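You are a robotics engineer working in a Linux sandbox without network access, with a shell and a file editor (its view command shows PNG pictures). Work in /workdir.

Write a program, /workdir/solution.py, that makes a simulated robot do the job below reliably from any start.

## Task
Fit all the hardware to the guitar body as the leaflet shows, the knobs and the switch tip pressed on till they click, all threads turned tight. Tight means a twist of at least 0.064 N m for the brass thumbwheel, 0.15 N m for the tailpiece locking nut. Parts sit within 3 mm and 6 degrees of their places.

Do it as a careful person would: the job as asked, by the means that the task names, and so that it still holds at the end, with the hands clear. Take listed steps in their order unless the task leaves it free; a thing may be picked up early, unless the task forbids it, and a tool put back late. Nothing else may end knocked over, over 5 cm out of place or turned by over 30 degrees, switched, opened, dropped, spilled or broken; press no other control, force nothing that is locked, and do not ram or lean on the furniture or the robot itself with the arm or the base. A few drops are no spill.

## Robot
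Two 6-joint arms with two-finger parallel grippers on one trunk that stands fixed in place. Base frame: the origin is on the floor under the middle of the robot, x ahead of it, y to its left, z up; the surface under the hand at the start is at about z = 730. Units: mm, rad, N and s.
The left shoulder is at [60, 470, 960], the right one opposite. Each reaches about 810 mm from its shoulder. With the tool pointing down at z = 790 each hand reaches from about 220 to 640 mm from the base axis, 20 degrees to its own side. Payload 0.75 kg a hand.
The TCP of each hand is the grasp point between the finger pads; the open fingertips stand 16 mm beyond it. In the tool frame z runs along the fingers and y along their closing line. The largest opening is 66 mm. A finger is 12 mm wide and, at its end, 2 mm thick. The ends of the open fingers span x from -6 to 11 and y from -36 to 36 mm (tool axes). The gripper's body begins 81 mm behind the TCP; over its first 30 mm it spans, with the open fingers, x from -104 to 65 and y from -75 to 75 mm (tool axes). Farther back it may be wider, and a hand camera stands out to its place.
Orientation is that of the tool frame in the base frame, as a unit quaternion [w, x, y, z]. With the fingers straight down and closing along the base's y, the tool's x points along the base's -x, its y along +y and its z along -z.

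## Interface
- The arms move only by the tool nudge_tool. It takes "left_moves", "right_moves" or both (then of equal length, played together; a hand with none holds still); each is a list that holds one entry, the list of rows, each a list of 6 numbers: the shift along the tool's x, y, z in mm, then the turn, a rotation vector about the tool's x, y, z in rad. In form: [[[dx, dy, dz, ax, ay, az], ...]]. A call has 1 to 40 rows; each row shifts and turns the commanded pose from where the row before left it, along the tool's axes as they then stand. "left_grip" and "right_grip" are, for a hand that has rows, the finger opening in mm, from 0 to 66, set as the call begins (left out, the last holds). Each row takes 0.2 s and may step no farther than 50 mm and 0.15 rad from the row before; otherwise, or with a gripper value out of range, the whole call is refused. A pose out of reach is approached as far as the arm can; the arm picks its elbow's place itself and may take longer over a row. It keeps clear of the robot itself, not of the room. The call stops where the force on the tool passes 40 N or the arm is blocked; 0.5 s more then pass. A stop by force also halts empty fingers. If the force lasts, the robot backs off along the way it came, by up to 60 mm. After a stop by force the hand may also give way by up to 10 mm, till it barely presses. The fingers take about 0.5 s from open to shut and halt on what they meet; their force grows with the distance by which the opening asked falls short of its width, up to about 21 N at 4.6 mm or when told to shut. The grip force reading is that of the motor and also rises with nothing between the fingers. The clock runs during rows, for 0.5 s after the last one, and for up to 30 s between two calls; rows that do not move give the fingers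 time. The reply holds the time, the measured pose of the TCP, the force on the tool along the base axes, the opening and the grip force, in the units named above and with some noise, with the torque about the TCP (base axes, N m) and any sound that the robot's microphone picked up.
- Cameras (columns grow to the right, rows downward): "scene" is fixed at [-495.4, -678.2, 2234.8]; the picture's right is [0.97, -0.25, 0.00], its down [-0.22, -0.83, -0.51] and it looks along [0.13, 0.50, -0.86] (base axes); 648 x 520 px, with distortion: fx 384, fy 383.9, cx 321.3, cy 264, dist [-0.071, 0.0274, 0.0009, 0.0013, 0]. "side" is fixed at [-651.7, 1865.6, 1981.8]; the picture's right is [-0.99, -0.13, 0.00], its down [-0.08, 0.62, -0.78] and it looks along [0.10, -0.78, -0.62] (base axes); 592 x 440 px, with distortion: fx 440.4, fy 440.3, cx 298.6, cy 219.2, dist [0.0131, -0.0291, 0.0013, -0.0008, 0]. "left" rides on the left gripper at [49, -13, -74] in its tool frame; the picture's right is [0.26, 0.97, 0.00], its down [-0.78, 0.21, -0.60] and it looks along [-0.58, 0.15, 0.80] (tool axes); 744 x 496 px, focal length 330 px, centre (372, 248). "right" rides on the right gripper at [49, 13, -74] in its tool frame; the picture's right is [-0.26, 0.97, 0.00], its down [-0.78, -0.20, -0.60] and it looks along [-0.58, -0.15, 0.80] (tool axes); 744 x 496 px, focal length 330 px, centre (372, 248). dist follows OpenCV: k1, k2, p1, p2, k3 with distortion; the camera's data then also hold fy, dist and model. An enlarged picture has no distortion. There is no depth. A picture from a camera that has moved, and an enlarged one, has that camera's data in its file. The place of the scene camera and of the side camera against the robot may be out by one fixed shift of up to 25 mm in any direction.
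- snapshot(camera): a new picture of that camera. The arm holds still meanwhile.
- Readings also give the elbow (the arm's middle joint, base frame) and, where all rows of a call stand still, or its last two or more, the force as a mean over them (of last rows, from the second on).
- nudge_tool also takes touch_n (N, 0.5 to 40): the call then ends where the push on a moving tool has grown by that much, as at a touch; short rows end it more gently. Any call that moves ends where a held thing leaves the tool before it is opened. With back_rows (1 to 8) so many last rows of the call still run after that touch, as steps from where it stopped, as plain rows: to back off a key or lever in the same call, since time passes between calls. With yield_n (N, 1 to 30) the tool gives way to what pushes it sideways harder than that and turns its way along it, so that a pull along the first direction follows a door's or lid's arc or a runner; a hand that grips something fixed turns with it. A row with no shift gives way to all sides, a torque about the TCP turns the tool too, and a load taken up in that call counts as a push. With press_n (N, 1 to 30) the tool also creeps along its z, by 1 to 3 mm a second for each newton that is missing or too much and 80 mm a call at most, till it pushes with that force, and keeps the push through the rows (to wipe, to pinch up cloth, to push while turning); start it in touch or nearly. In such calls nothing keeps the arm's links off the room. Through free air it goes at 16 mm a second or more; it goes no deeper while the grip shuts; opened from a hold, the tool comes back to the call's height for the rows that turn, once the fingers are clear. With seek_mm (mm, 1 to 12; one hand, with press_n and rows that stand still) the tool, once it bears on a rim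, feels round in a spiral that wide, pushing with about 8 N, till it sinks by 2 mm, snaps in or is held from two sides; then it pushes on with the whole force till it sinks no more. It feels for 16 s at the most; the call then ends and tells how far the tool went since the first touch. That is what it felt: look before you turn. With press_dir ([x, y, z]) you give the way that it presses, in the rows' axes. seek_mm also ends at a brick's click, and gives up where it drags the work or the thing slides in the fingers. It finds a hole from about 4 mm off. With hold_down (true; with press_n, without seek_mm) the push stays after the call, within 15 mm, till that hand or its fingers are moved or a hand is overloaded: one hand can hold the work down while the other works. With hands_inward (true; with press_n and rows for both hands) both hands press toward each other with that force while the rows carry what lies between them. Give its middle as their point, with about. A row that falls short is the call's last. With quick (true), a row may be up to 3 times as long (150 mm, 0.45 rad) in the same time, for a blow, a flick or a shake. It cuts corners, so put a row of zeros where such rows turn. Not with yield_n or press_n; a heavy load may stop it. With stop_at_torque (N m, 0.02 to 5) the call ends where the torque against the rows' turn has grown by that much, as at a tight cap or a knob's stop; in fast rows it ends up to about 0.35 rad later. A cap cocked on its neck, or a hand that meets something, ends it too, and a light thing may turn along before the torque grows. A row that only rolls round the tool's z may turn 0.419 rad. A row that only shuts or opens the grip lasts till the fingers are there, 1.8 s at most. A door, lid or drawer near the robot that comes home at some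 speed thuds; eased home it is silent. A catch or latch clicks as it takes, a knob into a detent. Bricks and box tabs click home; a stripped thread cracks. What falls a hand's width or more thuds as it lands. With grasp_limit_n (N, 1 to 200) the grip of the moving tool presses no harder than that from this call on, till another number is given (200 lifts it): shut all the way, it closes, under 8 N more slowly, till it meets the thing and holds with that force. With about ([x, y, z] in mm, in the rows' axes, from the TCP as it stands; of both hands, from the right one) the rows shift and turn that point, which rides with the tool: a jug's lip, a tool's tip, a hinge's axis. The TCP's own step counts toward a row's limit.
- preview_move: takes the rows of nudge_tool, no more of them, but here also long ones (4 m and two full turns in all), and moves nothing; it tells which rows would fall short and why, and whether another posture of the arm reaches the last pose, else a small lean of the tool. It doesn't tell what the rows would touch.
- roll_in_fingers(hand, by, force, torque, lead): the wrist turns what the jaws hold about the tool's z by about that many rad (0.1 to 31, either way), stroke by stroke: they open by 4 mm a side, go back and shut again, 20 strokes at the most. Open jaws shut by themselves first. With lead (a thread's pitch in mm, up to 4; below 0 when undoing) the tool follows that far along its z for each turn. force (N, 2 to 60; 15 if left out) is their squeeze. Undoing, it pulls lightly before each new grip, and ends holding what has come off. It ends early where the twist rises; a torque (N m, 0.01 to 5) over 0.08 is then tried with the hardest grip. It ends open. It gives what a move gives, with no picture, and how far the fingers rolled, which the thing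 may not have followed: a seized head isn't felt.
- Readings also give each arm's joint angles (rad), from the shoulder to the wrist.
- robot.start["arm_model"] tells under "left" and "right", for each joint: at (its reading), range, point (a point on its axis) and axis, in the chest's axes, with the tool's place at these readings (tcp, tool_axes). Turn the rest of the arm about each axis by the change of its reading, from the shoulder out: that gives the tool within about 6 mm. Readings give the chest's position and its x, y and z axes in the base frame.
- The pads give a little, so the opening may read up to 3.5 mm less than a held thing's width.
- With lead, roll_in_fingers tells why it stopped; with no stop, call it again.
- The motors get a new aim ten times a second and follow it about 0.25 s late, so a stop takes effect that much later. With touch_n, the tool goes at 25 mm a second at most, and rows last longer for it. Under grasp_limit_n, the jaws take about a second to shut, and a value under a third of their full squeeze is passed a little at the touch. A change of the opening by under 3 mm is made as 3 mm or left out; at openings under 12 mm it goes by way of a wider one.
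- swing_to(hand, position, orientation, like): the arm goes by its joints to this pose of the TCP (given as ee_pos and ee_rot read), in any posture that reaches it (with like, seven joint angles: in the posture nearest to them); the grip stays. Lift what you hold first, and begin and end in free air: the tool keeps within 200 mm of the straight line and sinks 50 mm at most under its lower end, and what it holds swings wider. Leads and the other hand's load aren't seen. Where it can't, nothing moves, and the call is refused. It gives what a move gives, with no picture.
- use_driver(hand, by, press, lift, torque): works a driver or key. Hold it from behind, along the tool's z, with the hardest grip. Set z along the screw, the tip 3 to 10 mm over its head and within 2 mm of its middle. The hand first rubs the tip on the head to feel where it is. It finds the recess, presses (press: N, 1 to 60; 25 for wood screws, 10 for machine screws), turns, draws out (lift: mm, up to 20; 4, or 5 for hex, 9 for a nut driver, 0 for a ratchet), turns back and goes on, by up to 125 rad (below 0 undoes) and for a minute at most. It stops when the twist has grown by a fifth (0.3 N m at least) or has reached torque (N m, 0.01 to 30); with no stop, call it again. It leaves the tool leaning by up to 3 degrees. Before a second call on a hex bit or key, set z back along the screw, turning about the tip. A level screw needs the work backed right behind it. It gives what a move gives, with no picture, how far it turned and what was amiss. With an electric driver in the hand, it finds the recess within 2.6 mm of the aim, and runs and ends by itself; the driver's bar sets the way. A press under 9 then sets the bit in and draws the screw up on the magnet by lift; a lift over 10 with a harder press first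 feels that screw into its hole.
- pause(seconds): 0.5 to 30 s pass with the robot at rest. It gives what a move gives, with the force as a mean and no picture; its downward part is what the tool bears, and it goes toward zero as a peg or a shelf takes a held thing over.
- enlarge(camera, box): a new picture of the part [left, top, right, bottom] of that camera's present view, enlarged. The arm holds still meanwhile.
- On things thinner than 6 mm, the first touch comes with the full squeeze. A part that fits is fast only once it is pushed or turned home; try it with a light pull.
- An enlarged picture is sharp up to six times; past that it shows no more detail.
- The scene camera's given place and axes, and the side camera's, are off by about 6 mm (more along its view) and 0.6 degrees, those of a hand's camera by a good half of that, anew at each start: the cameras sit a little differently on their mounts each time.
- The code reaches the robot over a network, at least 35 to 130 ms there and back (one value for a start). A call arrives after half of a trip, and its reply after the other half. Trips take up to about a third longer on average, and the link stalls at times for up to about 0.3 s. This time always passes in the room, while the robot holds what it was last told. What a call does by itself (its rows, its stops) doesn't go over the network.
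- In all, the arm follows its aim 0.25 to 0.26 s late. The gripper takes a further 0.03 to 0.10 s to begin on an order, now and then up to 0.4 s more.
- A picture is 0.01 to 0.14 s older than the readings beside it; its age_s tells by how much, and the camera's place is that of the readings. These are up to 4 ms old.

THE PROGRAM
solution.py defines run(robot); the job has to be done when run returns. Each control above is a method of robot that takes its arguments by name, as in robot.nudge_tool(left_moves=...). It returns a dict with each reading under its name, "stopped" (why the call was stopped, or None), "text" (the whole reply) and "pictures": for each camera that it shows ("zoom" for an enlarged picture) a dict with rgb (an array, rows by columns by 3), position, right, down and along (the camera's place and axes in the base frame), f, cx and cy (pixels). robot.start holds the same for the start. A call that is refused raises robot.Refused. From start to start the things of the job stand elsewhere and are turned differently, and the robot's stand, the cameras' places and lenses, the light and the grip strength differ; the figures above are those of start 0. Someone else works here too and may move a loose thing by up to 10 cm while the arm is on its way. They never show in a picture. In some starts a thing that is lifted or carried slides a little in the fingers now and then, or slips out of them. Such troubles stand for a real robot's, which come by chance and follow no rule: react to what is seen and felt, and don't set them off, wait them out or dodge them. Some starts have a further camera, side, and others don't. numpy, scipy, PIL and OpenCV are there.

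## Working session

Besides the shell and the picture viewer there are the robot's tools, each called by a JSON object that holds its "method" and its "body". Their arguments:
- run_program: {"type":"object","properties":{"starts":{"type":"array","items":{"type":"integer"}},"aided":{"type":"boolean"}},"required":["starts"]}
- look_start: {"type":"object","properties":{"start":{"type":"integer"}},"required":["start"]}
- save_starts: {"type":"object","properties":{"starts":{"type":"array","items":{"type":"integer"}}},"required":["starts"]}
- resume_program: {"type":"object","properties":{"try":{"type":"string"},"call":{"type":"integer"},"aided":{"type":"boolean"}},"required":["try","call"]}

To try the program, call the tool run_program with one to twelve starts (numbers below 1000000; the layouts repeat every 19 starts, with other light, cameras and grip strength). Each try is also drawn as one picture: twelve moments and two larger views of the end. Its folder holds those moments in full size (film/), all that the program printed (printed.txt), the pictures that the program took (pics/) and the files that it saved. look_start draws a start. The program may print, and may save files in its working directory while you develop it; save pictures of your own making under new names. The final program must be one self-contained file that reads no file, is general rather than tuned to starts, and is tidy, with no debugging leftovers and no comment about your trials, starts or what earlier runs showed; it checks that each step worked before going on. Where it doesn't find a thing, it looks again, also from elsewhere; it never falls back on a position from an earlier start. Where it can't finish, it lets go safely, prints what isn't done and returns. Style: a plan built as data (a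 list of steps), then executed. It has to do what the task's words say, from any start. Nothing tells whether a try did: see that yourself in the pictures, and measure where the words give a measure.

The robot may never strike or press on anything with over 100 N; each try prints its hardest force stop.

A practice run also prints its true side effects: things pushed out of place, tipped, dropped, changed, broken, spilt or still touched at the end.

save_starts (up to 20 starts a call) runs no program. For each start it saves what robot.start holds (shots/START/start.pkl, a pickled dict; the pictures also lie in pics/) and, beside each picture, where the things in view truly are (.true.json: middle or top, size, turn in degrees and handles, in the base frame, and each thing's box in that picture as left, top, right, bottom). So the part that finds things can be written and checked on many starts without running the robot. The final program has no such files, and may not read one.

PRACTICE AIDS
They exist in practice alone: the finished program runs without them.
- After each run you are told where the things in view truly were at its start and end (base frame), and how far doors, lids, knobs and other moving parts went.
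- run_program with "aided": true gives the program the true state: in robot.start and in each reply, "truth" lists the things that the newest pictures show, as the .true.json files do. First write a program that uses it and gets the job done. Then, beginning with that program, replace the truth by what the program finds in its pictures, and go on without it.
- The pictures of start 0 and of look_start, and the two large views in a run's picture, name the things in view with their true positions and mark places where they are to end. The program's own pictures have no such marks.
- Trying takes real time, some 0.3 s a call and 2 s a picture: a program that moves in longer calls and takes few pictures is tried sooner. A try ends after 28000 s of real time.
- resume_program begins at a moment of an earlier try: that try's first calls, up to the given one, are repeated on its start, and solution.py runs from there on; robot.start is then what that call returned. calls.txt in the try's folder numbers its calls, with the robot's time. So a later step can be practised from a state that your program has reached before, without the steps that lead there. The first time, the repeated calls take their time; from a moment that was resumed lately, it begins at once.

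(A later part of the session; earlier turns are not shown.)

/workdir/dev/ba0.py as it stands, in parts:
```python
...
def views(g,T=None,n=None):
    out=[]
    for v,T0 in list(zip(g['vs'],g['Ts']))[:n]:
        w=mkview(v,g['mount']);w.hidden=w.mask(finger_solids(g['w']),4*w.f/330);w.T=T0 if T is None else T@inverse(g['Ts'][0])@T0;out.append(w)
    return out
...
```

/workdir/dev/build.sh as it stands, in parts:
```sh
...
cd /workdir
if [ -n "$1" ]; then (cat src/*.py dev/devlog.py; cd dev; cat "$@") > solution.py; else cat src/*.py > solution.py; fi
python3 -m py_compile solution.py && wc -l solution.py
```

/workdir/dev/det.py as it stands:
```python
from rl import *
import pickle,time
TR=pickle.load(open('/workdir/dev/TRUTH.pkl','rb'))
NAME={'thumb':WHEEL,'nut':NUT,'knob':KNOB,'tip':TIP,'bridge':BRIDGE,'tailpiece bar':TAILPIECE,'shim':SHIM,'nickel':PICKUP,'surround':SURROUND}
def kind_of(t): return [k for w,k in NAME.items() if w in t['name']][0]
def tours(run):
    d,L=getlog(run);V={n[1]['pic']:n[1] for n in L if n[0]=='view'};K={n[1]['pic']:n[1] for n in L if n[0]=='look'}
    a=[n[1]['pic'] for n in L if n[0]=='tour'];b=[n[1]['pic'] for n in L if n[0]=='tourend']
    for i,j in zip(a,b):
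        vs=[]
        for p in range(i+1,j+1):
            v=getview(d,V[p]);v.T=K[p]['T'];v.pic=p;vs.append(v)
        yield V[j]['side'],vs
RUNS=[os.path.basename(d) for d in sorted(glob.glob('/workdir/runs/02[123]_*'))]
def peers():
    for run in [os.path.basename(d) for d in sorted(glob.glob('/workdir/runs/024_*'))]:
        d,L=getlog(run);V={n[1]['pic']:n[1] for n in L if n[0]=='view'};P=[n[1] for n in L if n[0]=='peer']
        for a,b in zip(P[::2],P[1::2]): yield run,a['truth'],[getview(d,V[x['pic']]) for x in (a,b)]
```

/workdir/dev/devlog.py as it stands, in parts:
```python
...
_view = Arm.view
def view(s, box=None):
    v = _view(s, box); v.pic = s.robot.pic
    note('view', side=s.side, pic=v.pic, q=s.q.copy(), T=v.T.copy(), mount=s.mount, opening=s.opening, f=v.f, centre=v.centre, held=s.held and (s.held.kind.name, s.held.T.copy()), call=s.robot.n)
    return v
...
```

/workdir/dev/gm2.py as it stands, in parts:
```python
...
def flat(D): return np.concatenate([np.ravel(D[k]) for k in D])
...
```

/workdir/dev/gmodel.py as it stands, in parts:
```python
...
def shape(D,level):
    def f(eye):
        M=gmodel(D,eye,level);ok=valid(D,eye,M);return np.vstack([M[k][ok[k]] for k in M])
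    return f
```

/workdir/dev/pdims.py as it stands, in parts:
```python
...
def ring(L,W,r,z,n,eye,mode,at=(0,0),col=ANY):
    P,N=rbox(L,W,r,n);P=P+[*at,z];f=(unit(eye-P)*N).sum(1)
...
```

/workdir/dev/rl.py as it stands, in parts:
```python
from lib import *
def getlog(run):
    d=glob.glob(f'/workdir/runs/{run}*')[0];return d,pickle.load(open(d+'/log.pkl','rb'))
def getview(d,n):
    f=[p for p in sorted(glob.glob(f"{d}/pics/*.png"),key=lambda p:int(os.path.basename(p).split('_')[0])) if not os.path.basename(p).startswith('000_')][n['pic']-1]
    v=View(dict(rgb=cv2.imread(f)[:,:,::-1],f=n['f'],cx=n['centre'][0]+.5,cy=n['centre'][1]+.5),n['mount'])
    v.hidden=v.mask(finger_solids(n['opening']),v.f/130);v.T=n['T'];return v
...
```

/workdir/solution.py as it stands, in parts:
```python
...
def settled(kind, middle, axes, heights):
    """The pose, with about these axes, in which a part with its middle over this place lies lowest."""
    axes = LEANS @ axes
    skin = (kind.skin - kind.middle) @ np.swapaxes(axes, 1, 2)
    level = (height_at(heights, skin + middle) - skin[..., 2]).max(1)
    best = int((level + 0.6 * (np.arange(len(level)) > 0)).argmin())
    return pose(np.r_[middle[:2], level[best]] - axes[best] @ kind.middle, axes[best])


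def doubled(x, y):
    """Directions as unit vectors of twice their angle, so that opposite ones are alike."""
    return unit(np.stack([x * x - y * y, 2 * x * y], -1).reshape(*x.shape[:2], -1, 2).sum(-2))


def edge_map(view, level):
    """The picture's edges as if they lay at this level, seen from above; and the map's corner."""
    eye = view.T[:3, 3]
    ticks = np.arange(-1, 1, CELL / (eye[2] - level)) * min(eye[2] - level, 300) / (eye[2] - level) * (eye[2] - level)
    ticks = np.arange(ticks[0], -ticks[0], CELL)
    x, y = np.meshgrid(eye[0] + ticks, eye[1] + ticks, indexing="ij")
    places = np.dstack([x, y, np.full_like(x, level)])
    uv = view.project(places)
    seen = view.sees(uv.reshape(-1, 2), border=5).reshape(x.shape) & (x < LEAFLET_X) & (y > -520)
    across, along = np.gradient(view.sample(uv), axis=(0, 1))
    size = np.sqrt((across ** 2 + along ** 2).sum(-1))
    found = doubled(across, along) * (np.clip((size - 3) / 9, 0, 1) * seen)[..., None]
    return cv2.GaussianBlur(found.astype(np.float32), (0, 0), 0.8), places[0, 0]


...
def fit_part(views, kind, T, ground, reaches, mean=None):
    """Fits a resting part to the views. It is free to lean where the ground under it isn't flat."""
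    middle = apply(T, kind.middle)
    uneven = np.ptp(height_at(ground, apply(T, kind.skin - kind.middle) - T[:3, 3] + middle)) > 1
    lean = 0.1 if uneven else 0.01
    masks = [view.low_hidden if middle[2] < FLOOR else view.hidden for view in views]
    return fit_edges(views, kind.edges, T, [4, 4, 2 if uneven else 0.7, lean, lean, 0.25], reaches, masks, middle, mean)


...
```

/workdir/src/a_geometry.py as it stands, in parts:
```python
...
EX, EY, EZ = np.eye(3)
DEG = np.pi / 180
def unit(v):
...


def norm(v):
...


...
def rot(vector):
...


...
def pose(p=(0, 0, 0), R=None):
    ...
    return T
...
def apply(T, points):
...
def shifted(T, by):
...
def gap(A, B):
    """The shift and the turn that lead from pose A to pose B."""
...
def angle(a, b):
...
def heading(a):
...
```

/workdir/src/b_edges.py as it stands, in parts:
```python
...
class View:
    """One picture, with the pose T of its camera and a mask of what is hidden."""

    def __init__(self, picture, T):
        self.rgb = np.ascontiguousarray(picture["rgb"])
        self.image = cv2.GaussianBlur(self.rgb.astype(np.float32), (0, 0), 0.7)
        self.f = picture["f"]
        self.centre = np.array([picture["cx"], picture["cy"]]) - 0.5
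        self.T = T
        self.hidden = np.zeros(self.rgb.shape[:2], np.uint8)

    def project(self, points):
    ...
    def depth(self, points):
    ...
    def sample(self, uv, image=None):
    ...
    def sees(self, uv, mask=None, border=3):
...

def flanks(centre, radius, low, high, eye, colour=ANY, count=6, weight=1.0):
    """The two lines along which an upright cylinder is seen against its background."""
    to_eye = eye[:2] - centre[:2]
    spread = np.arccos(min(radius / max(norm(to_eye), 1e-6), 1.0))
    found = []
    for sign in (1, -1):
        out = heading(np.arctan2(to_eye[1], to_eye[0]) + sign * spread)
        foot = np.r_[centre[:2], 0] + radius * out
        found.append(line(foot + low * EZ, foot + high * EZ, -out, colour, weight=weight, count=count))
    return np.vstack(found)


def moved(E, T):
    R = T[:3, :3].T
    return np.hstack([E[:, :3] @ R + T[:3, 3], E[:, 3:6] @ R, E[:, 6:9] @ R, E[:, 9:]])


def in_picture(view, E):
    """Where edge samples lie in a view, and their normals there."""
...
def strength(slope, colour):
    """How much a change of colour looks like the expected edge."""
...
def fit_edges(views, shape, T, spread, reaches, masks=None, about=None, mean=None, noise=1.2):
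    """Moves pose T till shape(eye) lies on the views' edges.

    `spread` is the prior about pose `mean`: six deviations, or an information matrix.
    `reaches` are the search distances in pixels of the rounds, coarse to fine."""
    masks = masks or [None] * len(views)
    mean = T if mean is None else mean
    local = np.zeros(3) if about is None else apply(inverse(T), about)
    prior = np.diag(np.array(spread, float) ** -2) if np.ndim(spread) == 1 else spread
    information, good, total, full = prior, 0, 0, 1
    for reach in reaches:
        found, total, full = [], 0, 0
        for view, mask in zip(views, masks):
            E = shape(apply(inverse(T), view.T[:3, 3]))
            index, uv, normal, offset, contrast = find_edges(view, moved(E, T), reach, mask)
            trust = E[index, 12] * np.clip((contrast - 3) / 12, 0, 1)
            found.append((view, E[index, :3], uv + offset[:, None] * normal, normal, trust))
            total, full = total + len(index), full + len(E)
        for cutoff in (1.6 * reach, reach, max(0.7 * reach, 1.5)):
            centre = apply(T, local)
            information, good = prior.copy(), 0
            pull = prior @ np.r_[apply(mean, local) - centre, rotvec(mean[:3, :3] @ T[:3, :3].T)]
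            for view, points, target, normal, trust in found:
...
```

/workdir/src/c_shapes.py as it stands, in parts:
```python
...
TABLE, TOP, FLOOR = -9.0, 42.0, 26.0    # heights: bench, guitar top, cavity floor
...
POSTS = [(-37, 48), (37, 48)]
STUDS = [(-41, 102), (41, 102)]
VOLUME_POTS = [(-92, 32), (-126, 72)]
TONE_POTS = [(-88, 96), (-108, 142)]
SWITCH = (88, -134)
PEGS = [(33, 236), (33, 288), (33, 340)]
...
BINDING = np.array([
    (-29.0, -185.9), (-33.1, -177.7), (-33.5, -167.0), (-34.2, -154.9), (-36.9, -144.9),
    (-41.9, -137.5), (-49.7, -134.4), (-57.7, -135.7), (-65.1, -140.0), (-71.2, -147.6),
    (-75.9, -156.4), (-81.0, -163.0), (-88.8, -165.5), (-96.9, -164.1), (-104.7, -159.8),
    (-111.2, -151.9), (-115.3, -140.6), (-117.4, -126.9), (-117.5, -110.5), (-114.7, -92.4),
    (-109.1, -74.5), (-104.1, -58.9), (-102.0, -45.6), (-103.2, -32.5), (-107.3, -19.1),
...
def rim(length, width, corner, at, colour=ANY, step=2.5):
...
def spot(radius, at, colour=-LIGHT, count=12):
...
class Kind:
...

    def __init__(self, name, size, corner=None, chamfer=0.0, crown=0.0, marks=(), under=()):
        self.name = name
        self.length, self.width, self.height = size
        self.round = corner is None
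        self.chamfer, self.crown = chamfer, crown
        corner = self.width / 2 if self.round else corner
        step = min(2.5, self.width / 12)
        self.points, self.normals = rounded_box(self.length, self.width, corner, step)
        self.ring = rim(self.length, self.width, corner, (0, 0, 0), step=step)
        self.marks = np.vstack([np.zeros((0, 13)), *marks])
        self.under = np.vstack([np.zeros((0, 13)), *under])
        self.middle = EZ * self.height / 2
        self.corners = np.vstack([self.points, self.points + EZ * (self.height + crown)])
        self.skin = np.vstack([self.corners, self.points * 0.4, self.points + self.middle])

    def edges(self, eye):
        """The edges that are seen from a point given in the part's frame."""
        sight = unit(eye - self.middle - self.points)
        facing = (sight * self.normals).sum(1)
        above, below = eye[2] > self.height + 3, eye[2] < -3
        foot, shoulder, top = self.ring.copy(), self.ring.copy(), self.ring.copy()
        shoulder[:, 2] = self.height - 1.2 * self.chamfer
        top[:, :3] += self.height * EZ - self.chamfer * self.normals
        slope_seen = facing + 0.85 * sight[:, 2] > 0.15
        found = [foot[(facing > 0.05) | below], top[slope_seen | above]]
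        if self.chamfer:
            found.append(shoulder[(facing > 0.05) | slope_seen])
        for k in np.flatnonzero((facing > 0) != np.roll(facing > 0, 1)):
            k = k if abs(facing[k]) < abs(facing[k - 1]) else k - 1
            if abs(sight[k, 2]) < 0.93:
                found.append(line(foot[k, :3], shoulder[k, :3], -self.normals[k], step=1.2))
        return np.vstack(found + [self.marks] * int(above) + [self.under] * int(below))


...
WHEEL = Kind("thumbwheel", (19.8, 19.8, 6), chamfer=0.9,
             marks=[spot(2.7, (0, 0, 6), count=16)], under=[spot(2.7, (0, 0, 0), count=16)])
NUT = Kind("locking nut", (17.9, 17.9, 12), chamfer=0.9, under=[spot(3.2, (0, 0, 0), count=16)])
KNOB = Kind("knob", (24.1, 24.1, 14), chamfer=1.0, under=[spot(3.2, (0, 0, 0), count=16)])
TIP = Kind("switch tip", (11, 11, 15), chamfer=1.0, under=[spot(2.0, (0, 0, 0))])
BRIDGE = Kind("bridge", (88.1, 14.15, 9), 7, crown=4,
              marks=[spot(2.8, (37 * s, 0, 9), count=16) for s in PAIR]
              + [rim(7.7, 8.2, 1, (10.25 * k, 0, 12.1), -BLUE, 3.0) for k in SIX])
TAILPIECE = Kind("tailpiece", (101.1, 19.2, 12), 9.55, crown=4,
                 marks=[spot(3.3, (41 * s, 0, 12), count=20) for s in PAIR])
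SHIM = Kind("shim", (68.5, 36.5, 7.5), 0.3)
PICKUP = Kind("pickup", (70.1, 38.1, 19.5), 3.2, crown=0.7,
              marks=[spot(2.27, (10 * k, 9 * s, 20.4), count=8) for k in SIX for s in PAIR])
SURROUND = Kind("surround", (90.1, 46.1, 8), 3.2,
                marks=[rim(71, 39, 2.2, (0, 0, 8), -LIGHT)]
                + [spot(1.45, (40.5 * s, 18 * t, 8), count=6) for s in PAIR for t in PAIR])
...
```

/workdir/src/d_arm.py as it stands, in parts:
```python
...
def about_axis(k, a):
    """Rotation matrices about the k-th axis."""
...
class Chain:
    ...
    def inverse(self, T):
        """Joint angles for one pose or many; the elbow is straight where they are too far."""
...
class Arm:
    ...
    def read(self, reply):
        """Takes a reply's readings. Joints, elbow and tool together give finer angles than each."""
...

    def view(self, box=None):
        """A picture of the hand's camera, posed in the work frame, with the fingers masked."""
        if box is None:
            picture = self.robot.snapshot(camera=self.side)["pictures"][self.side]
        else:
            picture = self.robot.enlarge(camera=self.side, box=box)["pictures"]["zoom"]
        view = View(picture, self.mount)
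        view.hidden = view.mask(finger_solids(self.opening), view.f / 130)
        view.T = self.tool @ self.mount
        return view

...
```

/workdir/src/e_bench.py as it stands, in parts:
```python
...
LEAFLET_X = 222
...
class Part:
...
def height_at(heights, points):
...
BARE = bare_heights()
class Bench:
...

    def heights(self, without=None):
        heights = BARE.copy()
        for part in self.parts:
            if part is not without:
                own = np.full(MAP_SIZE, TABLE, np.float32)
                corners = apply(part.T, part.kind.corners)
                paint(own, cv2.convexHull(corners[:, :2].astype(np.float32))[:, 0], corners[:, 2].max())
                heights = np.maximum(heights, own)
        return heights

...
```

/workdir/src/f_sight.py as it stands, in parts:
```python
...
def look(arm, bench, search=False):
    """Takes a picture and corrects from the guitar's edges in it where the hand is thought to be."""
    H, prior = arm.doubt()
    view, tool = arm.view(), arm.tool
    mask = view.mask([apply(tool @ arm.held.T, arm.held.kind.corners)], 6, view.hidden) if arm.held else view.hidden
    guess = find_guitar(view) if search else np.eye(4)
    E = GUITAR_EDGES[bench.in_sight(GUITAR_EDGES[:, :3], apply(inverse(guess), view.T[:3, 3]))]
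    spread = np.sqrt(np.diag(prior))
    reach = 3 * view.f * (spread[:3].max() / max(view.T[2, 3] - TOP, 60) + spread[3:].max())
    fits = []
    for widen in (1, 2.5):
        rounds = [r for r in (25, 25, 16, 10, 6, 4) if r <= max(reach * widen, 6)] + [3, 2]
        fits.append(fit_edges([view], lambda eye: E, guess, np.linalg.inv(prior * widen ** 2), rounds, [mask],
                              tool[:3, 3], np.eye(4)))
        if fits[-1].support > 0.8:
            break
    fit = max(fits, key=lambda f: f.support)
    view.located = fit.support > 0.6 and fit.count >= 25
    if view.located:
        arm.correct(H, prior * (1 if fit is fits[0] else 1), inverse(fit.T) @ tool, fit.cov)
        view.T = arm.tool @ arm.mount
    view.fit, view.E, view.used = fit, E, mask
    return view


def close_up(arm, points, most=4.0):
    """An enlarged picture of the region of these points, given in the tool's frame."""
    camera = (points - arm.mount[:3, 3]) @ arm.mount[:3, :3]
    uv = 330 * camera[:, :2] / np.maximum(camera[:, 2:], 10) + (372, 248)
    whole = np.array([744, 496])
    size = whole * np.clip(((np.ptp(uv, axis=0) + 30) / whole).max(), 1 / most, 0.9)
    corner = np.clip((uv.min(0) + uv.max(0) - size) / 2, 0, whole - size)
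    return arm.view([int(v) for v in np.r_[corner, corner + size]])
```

View /workdir/pics/m.png

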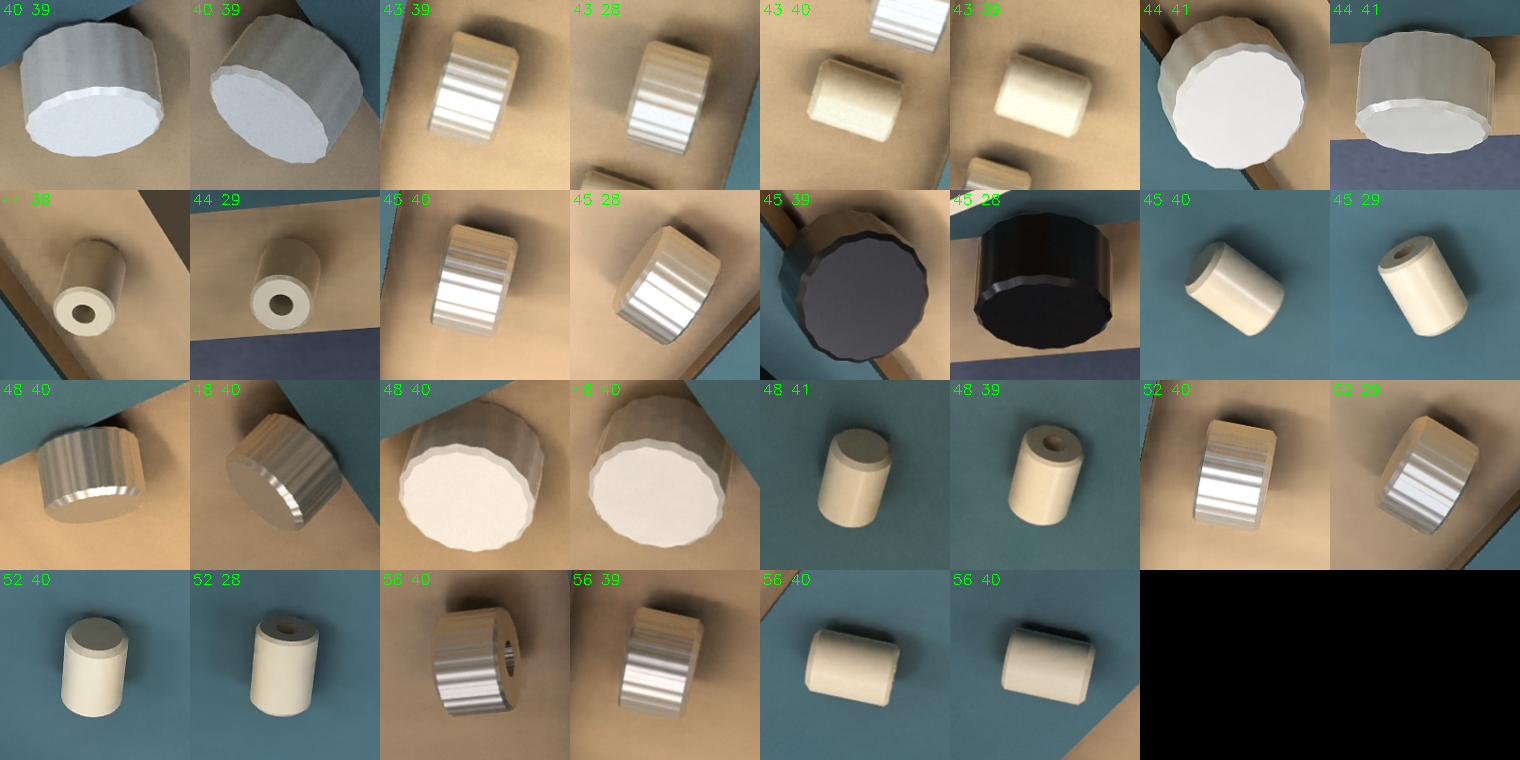

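```bash
cd /workdir; python3 - <<'E'
s=open('src/b_edges.py').read()
s=s.replace('''    def __init__(self, picture, T):
        self.rgb = np.ascontiguousarray(picture["rgb"])
        self.image = cv2.GaussianBlur(self.rgb.astype(np.float32), (0, 0), 0.7)
        self.f = picture["f"]
        self.centre = np.array([picture["cx"], picture["cy"]]) - 0.5
''','''    def __init__(self, picture, T, scale=1.0):
        self.rgb = cv2.resize(np.ascontiguousarray(picture["rgb"]), None, fx=scale, fy=scale, interpolation=cv2.INTER_AREA)
        self.image = cv2.GaussianBlur(self.rgb.astype(np.float32), (0, 0), 0.7)
        self.f = picture["f"] * scale
        self.centre = np.array([picture["cx"], picture["cy"]]) * scale - 0.5
''')
s=s.replace('''            E = shape(apply(inverse(T), view.T[:3, 3]))
''','''            eye = apply(inverse(T), view.T[:3, 3])
            E = shape(eye, norm(eye) / view.f) if callable(shape) else shape
''').replace("Moves pose T till shape(eye) lies on the views' edges.","Moves pose T till a shape's edge samples, fixed or by eye and pixel size, lie on the views' edges.")
a=s.index('def flanks'); b=s.index('def moved'); s=s[:a]+s[b:]
open('src/b_edges.py','w').write(s)
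s=open('src/c_shapes.py').read()
a=s.index('    def edges(self, eye)'); b=s.index("        for k in np.flatnonzero((facing > 0)")
s=s[:a]+'''    def edges(self, eye, pixel):
        """The edges that are seen from a point given in the part's frame, with pixels of this size."""
        sight = unit(eye - self.middle - self.points)
        facing = (sight * self.normals).sum(1)
        above, below = eye[2] > self.height + 3, eye[2] < -3
        foot, shoulder, top = self.ring.copy(), self.ring.copy(), self.ring.copy()
        shoulder[:, 2] = self.height - 1.2 * self.chamfer
        top[:, :3] += self.height * EZ - self.chamfer * self.normals
        slope_seen, wall_seen = facing + 0.85 * sight[:, 2] > 0.15, facing * self.height > 2 * pixel
        found = [foot[wall_seen | below]]
        if self.chamfer > 2.5 * pixel:
            found += [top[slope_seen | above], shoulder[wall_seen | slope_seen]]
        else:
            found.append(((top + shoulder) / 2)[wall_seen | slope_seen | above])
'''+s[b:]
s=s.replace("if abs(sight[k, 2]) < 0.93:","if abs(sight[k, 2]) < 0.95:")
s=s.replace('''def __init__(self, name, size, corner=None, chamfer=0.0, crown=0.0, marks=(), under=()):''','''def __init__(self, name, size, corner=None, chamfer=0.0, crown=0.0, marks=(), bore=0.0):''')
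s=s.replace("        self.under = np.vstack([np.zeros((0, 13)), *under])\n","").replace("self.chamfer, self.crown = chamfer, crown","self.chamfer, self.crown, self.bore = chamfer, crown, bore")
s=s.replace(" + [self.under] * int(below))",")")
s=s.replace(''',
             marks=[spot(2.7, (0, 0, 6), count=16)], under=[spot(2.7, (0, 0, 0), count=16)])''',''', marks=[spot(2.7, (0, 0, 6), count=16)])''')
s=s.replace("under=[spot(3.2, (0, 0, 0), count=16)]","bore=3.2").replace("under=[spot(2.0, (0, 0, 0))]","bore=2.0")
open('src/c_shapes.py','w').write(s)
s=open('src/d_arm.py').read()
s=s.replace("lambda eye: E","E")
s=s.replace('''    def view(self, box=None):''','''    def view(self, box=None, f=None):''').replace("        view = View(picture, self.mount)\n","        view = View(picture, self.mount, min(f / picture[\"f\"], 1.0) if f else 1.0)\n")
open('src/d_arm.py','w').write(s)
s=open('src/f_sight.py').read()
s=s.replace("lambda eye: E","E").replace("prior * (1 if fit is fits[0] else 1)","prior")
s=s.replace("    return arm.view([int(v) for v in np.r_[corner, corner + size]])","    return arm.view([int(v) for v in np.r_[corner, corner + size]], 4.0 * camera[:, 2].mean())")
s=s.replace("def close_up(arm, points, most=4.0):","def close_up(arm, points):").replace("1 / most","0.28").replace('''given in the tool's frame."""
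    camera''','''given in the tool's frame; 4 pixels to a mm."""
    camera''')
open('src/f_sight.py','w').write(s)
s=open('dev/devlog.py').read()
s=s.replace("def view(s, box=None):\n    v = _view(s, box)","def view(s, box=None, f=None):\n    v = _view(s, box, f)").replace("f=v.f, centre=v.centre,","f=v.f, centre=v.centre, shape=v.rgb.shape,")
open('dev/devlog.py','w').write(s)
s=open('dev/rl.py').read()
s=s.replace("def getview(d,n):","def getview(d,n,scale=1.0):").replace("    v=View(dict(rgb=cv2.imread(f)[:,:,::-1],","    im=cv2.imread(f)[:,:,::-1]\n    if 'shape' in n: im=cv2.resize(im,n['shape'][1::-1],interpolation=cv2.INTER_AREA)\n    v=View(dict(rgb=im,").replace("n['mount'])","n['mount'],scale)")
open('dev/rl.py','w').write(s)
s=open('dev/det.py').read()
s=s.replace("getview(d,V[x['pic']]) for x","getview(d,V[x['pic']],4*norm(V[x['pic']]['T'][:3,3]-a['truth']['c'])/V[x['pic']]['f']) for x")
open('dev/det.py','w').write(s)
E
cat > src/h_find.py <<'E'
# ----------------------------------------------------------------------------
# Recognising loose parts in pictures.
# ----------------------------------------------------------------------------
CELL = 1.25
ON_SIDE = about_axis(1, np.pi / 2)
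LEANS = np.array([np.eye(3)] + [rot(heading(a * np.pi / 6) * t * DEG) for t in range(4, 45, 4) for a in np.arange(12.0)])


def settled(kind, middle, axes, ground):
    """The pose, with about these axes, in which a part with its middle over this place lies lowest."""
    axes = LEANS @ axes
    skin = (kind.skin - kind.middle) @ np.swapaxes(axes, 1, 2)
    level = (height_at(ground, skin + middle) - skin[..., 2]).max(1)
    best = int((level + 0.6 * (np.arange(len(level)) > 0)).argmin())
    return pose(np.r_[middle[:2], level[best]] - axes[best] @ kind.middle, axes[best])


def fit_part(views, kind, T, ground, reaches):
    """Fits a resting part to the views. It is free to lean where the ground under it isn't flat."""
    middle = apply(T, kind.middle)
    uneven = np.ptp(height_at(ground, apply(T, kind.skin))) > 1
    lean = 0.1 if uneven else 0.01
    masks = [behind_guitar(view) if middle[2] < FLOOR else view.hidden for view in views]
    fit = fit_edges(views, kind.edges, T, [4, 4, 2 if uneven else 0.7, lean, lean, 0.25], reaches, masks, middle)
    return Part(kind, fit.T, merit=fit.support * min(1.0, 0.6 + 0.6 * fit.seen))


def behind_guitar(view):
    mask, outline = view.hidden.copy(), np.c_[BINDING, np.full(len(BINDING), TOP)]
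    if view.depth(outline).min() > 5:
        cv2.fillPoly(mask, [np.clip(view.project(outline), -2e4, 2e4).round().astype(np.int32)], 1)
    return mask


def colours(views, points, normals):
    """The colours of points of a surface, in each view that faces them."""
    found = [np.zeros((0, 3))]
    for view in views:
        uv = view.project(points)
        found.append(view.sample(uv[None])[0][view.sees(uv) & ((unit(view.T[:3, 3] - points) * normals).sum(1) > 0.2)])
    return np.vstack(found)


def shade(views, part):
    """Whether a knob is white or black: its top may glare, so the darker of its skin tells."""
    kind, R = part.kind, part.T[:3, :3]
    wall = colours(views, apply(part.T, kind.points + kind.middle), kind.normals @ R.T)
    top = colours(views, apply(part.T, 0.7 * kind.points + 2 * kind.middle), R[:, 2])
    dark = min([np.median(c.mean(1)) for c in (wall, top) if len(c) > 5], default=128)
    return "black" if dark < 72 else "white"


def overlap(a, b):
    boxes = [cv2.convexHull(apply(p.T, p.kind.corners)[:, :2].astype(np.float32)) for p in (a, b)]
    return cv2.intersectConvexConvex(*boxes)[0] / min(cv2.contourArea(box) for box in boxes)


# -- From afar: matching outlines from above

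def doubled(x, y):
    """Directions as unit vectors of twice their angle, so that opposite ones are alike."""
    return unit(np.stack([(x * x - y * y).sum(-1), (2 * x * y).sum(-1)], -1))


def edge_map(view, level):
    """The picture's edges as if they lay at this level, seen from above; and the map's corner."""
    eye = view.T[:3, 3]
    low = np.maximum(eye[:2] - (eye[2] - level), (-250, -510))
    high = np.minimum(eye[:2] + (eye[2] - level), (LEAFLET_X, 510))
    x, y = np.meshgrid(*[np.arange(a, max(b, a + 160), CELL) for a, b in zip(low, high)], indexing="ij")
    uv = view.project(np.dstack([x, y, np.full_like(x, level)]))
    seen = view.sees(uv.reshape(-1, 2), behind_guitar(view) if level < FLOOR else None, 5).reshape(x.shape)
    across, along = np.gradient(view.sample(uv), axis=(0, 1))
    size = np.sqrt((across ** 2 + along ** 2).sum(-1))
    found = doubled(across, along) * (np.clip((size - 3) / 9, 0, 1) * seen)[..., None]
    return cv2.GaussianBlur(found.astype(np.float32), (0, 0), 0.8), np.r_[low, level]


def outlines(kind):
    """The ways a part may lie: its yaws, its axes, its outline from above, and the height of that."""
    yield range(0, 180, 180 if kind.round else 6), np.eye(3), np.vstack([kind.ring, kind.marks]), kind.height
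    if kind.bore:
        yield range(0, 180, 20), ON_SIDE, rim(kind.height, kind.width, 1.0, (0, 0, 0), step=1.2), kind.width / 2


def guesses(view, found, corner, kind, ground):
    """Poses at which a part's outline matches an edge map best."""
    eye, half = view.T[:3, 3], int(kind.length * 0.62 / CELL) + 3
    for yaws, face, outline, height in outlines(kind):
        scale = (eye[2] - corner[2]) / (eye[2] - corner[2] + 8 - height)
        yaws, scores = about_axis(2, np.array(yaws) * DEG), []
        for yaw in yaws:
            E = moved(outline, pose(R=yaw))
            pattern = np.zeros((2 * half + 1, 2 * half + 1, 2), np.float32)
            np.add.at(pattern, tuple(np.round(E[:, :2] * scale / CELL).astype(int).T + half),
                      doubled(E[:, 6:7], E[:, 7:8]) / len(E))
            scores.append(cv2.matchTemplate(found, pattern, cv2.TM_CCORR))
        best, which = np.max(scores, axis=0), np.argmax(scores, axis=0)
        peaks = np.argwhere((best == cv2.dilate(best, np.ones((9, 9)))) & (best > 0.26))
        for i, j in sorted(peaks, key=lambda p: -best[tuple(p)])[:24 if kind.round else 3]:
            place = corner + CELL * np.array([i + half, j + half, 0])
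            axes, above, middle = yaws[which[i, j]] @ face, kind.middle * (face is not ON_SIDE), place
            for _ in range(2):
                T = settled(kind, middle, axes, ground)
                top = apply(T, kind.middle + above)[2]
                middle = eye + (place - eye) * (top - eye[2]) / (place[2] - eye[2]) - T[:3, :3] @ above
            if abs(top - corner[2]) < 24:
                yield settled(kind, middle, axes, ground)


def recognise(views, bench, known=(), levels=(8,)):
    """The parts that these views show besides the known ones. Large ones come first, and hide small ones."""
    ground, parts = bench.heights(loose=False), list(known)
    maps = [(view, *edge_map(view, level)) for view in views for level in levels]
    for kinds, least in (([SURROUND, PICKUP, TAILPIECE, BRIDGE], 0.7), ([SHIM], 0.64), ([KNOB, WHEEL, NUT, TIP], 0.5)):
        tried, fitted = [], []
        for (view, found, corner), kind in product(maps, kinds):
            for T in guesses(view, found, corner, kind, ground):
                guess = Part(kind, T)
                if any(overlap(guess, p) > 0.4 for p in parts if norm(p.middle - guess.middle) < 70) or any(
                        p.kind is kind and norm(p.middle - guess.middle) < 2 and abs(p.T[:3, 2] @ T[:3, 2]) > 0.98
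                        and abs(p.T[:3, 0] @ T[:3, 0]) > 0.98 for p in tried):
                    continue
                tried.append(guess)
                near = [v for v in views if v is view or (v.sees(v.project([guess.middle]))[0]
                                                          and unit(v.T[:3, 3] - guess.middle)[2] > 0.65)]
                part = fit_part(near, kind, T, ground, (6, 4, 2))
                if part.merit > least and not is_bare(near, part):
                    part.colour = shade(near, part) if kind is KNOB else ""
                    fitted.append(part)
        for part in sorted(fitted, key=lambda p: -p.merit - 0.004 * p.kind.width):
            if all(overlap(part, p) < 0.25 for p in parts):
                parts.append(part)
    return parts[len(known):]


def is_bare(views, part):
    """Whether a supposed part is only the board's teal, or something that is fixed to the bench."""
    kind = part.kind
    inside = colours(views, apply(part.T, kind.points * (0.93 if kind is SURROUND else 0.5) + 2 * kind.middle
                                  if abs(part.T[2, 2]) > 0.7 else kind.middle + 0.3 * kind.points), EZ)
    teal = (inside[:, 1] + inside[:, 2]) / 2 - inside[:, 0] > 0.22 * inside.mean(1) + 6
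    fixed = np.array(PEGS[:0] + POSTS + STUDS + VOLUME_POTS + TONE_POTS + [SWITCH])
    return not len(inside) or teal.mean() > 0.6 or (kind.round and np.linalg.norm(fixed - part.middle[:2], axis=1).min() < 6)


# -- From near: trying every way a small part may lie at a place

def slid(views, kind, T, reach):
    """Pose T, slid over the ground to where the part's edges match the views best, and how well."""
    ticks = np.arange(-reach, reach + 0.1, 0.75)
    shifts, score = np.array(list(product(ticks, ticks, [0]))), 0
    for view in views:
        eye = apply(inverse(T), view.T[:3, 3])
        E = moved(kind.edges(eye, 0.6), T)
        E = E[::len(E) // 60 + 1]
        normal = in_picture(view, E)[1] * 0.55 * view.f / norm(eye)
        uv = view.project(E[:, :3] + shifts[:, None])
        slope = view.sample(uv + normal) - view.sample(uv - normal)
        seen = view.sees(uv.reshape(-1, 2)).reshape(uv.shape[:2])
        score = score + np.where(seen, np.minimum(strength(slope, E[None, :, 9:12]), 24) / 24, 0.3).mean(1) / len(views)
    return shifted(T, shifts[score.argmax()]), score.max()


def identify(views, middle, ground):
    """The small part that close views show near a place."""
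    starts = []
    for kind in (KNOB, WHEEL, NUT, TIP):
        ways = [np.eye(3)] + [about_axis(2, a * DEG) @ ON_SIDE for a in range(0, 180, 15) if kind.bore]
        poses = [settled(kind, middle, axes, ground) for axes in ways]
        for out in heading(np.arange(6) * np.pi / 3):
            T = settled(kind, middle + 4 * out, np.eye(3), ground)
            poses += [T] * all(norm(gap(T, other)[2:] * (0.03, 1, 1, 0)) > 0.1 for other in poses)
        found = sorted((slid(views, kind, T, 6) for T in poses), key=lambda pair: -pair[1])
        for T, _ in found[:3]:
            axes = np.eye(3) if T[2, 2] > 0.6 else about_axis(2, np.arctan2(T[1, 2], T[0, 2])) @ ON_SIDE
            starts += [(kind, T), (kind, settled(kind, apply(T, kind.middle), axes, ground))]
    parts = [fit_part(views, kind, T, ground, (8, 5, 3, 2)) for kind, T in starts]
    part = max(parts, key=lambda p: p.merit + 0.004 * p.kind.width)
    part.colour, part.all = shade(views, part) if part.kind is KNOB else "", parts
    return part


def hole_signs(views, part):
    """For a cap's lower and upper end: how much its middle stands out as a hole; None if not seen."""
    kind, signs = part.kind, []
    out = heading(np.arange(24) * np.pi / 12)
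    for z, way in ((0, -1), (kind.height, 1)):
        best = None
        for view in views:
            facing = way * unit(view.T[:3, 3] - part.middle) @ part.T[:3, 2]
            inner, outer = (colours([view], apply(part.T, out * r + z * EZ), way * part.T[:3, 2])
                            for r in (0.6 * kind.bore, kind.bore + 1.3))
            if facing > 0.33 and min(len(inner), len(outer)) > 12:
                face = np.median(outer, axis=0)
                best = max(best or 0, np.percentile(np.linalg.norm(inner - face, axis=1), 60) / (norm(face) + 40))
        signs.append(best)
    return signs


E
python3 - <<'E'
s=open('/workdir/src/e_bench.py').read()
s=s.replace('''    def heights(self, without=None):
        heights = BARE.copy()
        for part in self.parts:
            if part is not without:''','''    def heights(self, without=None, loose=True):
        heights = BARE.copy()
        for part in self.parts:
            if part is not without and (loose or part.fitted):''')
open('/workdir/src/e_bench.py','w').write(s)
E
cat > /tmp/v.py <<'E'
from det import *
for run,t,vs in peers():
    t0=time.time(); p=identify(vs,t['c']+np.random.uniform(-3,3,3),BARE); t0=time.time()-t0
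    o=max((q for q in p.all if q.kind is not p.kind),key=lambda q:q.merit)
    print(run[-2:],t['name'][:11],t['tilt'],'|','OK' if p.kind is kind_of(t) else 'BAD '+p.kind.name,p.colour,(p.middle-t['c']).round(1),'%.0f'%np.degrees(angle(p.T[:3,2],EZ)),'%.2f'%p.merit,o.kind.name[:4],'%.2f'%o.merit,[x and round(x,2) for x in hole_signs(vs,p)],'%.1fs'%t0)
E
cd dev; PYTHONPATH=$PYTHONPATH:. python3 /tmp/v.py
```

```text
40 white volum 26 | OK white [ 0.4 -0.3 -0.3] 26 0.77 lock 0.56 [None, np.float64(0.0)] 0.8s
43 tailpiece l 90 | OK  [-0.  -0.5 -1.2] 90 0.70 swit 0.68 [None, None] 0.6s
43 black tone  0 | OK black [-0.  -0.2  0.7] 0 0.83 swit 0.31 [None, np.float64(0.01)] 0.6s
43 switch tip 90 | OK  [-0.4 -0.1  0.8] 90 0.90 knob 0.53 [None, None] 0.6s
44 white volum 27 | OK white [ 0.3 -0.3  0.3] 28 0.83 lock 0.34 [None, np.float64(0.0)] 0.7s
44 black tone  0 | OK black [0.2 0.3 0.5] 0 0.82 swit 0.33 [None, np.float64(0.01)] 0.6s
44 black tone  0 | OK black [0.1 0.2 0.6] 0 0.64 swit 0.36 [None, np.float64(0.01)] 0.6s
44 switch tip 180 | OK  [ 0.6 -0.4  1.5] 0 0.58 lock 0.38 [None, np.float64(0.61)] 0.5s
44 black tone  0 | OK black [ 0.2 -0.7  0.4] 0 0.81 swit 0.35 [None, np.float64(0.01)] 0.6s
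45 tailpiece l 90 | OK  [-0.2 -0.1 -0.3] 90 0.81 swit 0.50 [None, None] 0.4s
45 black tone  31 | OK black [0.3 0.2 0.3] 31 0.83 lock 0.37 [None, np.float64(0.01)] 0.5s
45 switch tip 90 | OK  [0.3 0.3 1. ] 91 0.69 thum 0.31 [None, np.float64(0.15)] 0.4s
48 tailpiece l 37 | OK  [ 0.8 -0.2  0.6] 37 0.80 swit 0.69 [None, np.float64(0.0)] 0.5s
48 white volum 0 | OK white [0.7 0.2 0.5] 0 0.87 lock 0.34 [None, np.float64(0.0)] 0.5s
48 white volum 0 | OK white [ 0.  -0.1  0.6] 0 0.88 lock 0.37 [None, np.float64(0.01)] 0.4s
48 switch tip 90 | OK  [0.  0.2 0.8] 90 0.92 lock 0.34 [np.float64(0.29), np.float64(0.01)] 0.4s
48 black tone  0 | OK black [ 0.  -0.2  0.6] 0 0.86 swit 0.41 [None, np.float64(0.01)] 0.4s
52 tailpiece l 90 | OK  [0.1 0.1 0.3] 90 0.78 swit 0.60 [None, None] 0.4s
52 switch tip 90 | OK  [0.1 0.  0.4] 89 0.85 lock 0.35 [np.float64(0.17), np.float64(0.01)] 0.4s
55 white volum 0 | OK white [0.1 0.  0.7] 1 0.68 swit 0.35 [None, np.float64(0.0)] 0.5s
55 black tone  30 | OK black [ 0.6 -0.2  0.6] 31 0.89 swit 0.37 [None, np.float64(0.02)] 0.6s
56 tailpiece l 90 | OK  [ 0.3 -0.3 -0.1] 90 0.73 swit 0.54 [None, None] 0.4s
56 white volum 0 | OK white [ 0.3 -0.5  0.7] 0 0.90 lock 0.33 [None, np.float64(0.01)] 0.4s
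56 white volum 0 | OK white [ 0.  -0.   0.5] 0 0.86 swit 0.35 [None, np.float64(0.01)] 0.5s
56 black tone  0 | OK black [ 0.1 -0.2  0.8] 0 0.87 swit 0.30 [None, np.float64(0.02)] 0.5s
56 black tone  0 | OK black [0.2 0.  0.2] 1 0.85 swit 0.31 [None, np.float64(0.01)] 0.4s
56 switch tip 90 | OK  [-0.5  0.4  0.5] 90 0.83 lock 0.36 [None, None] 0.4s
```

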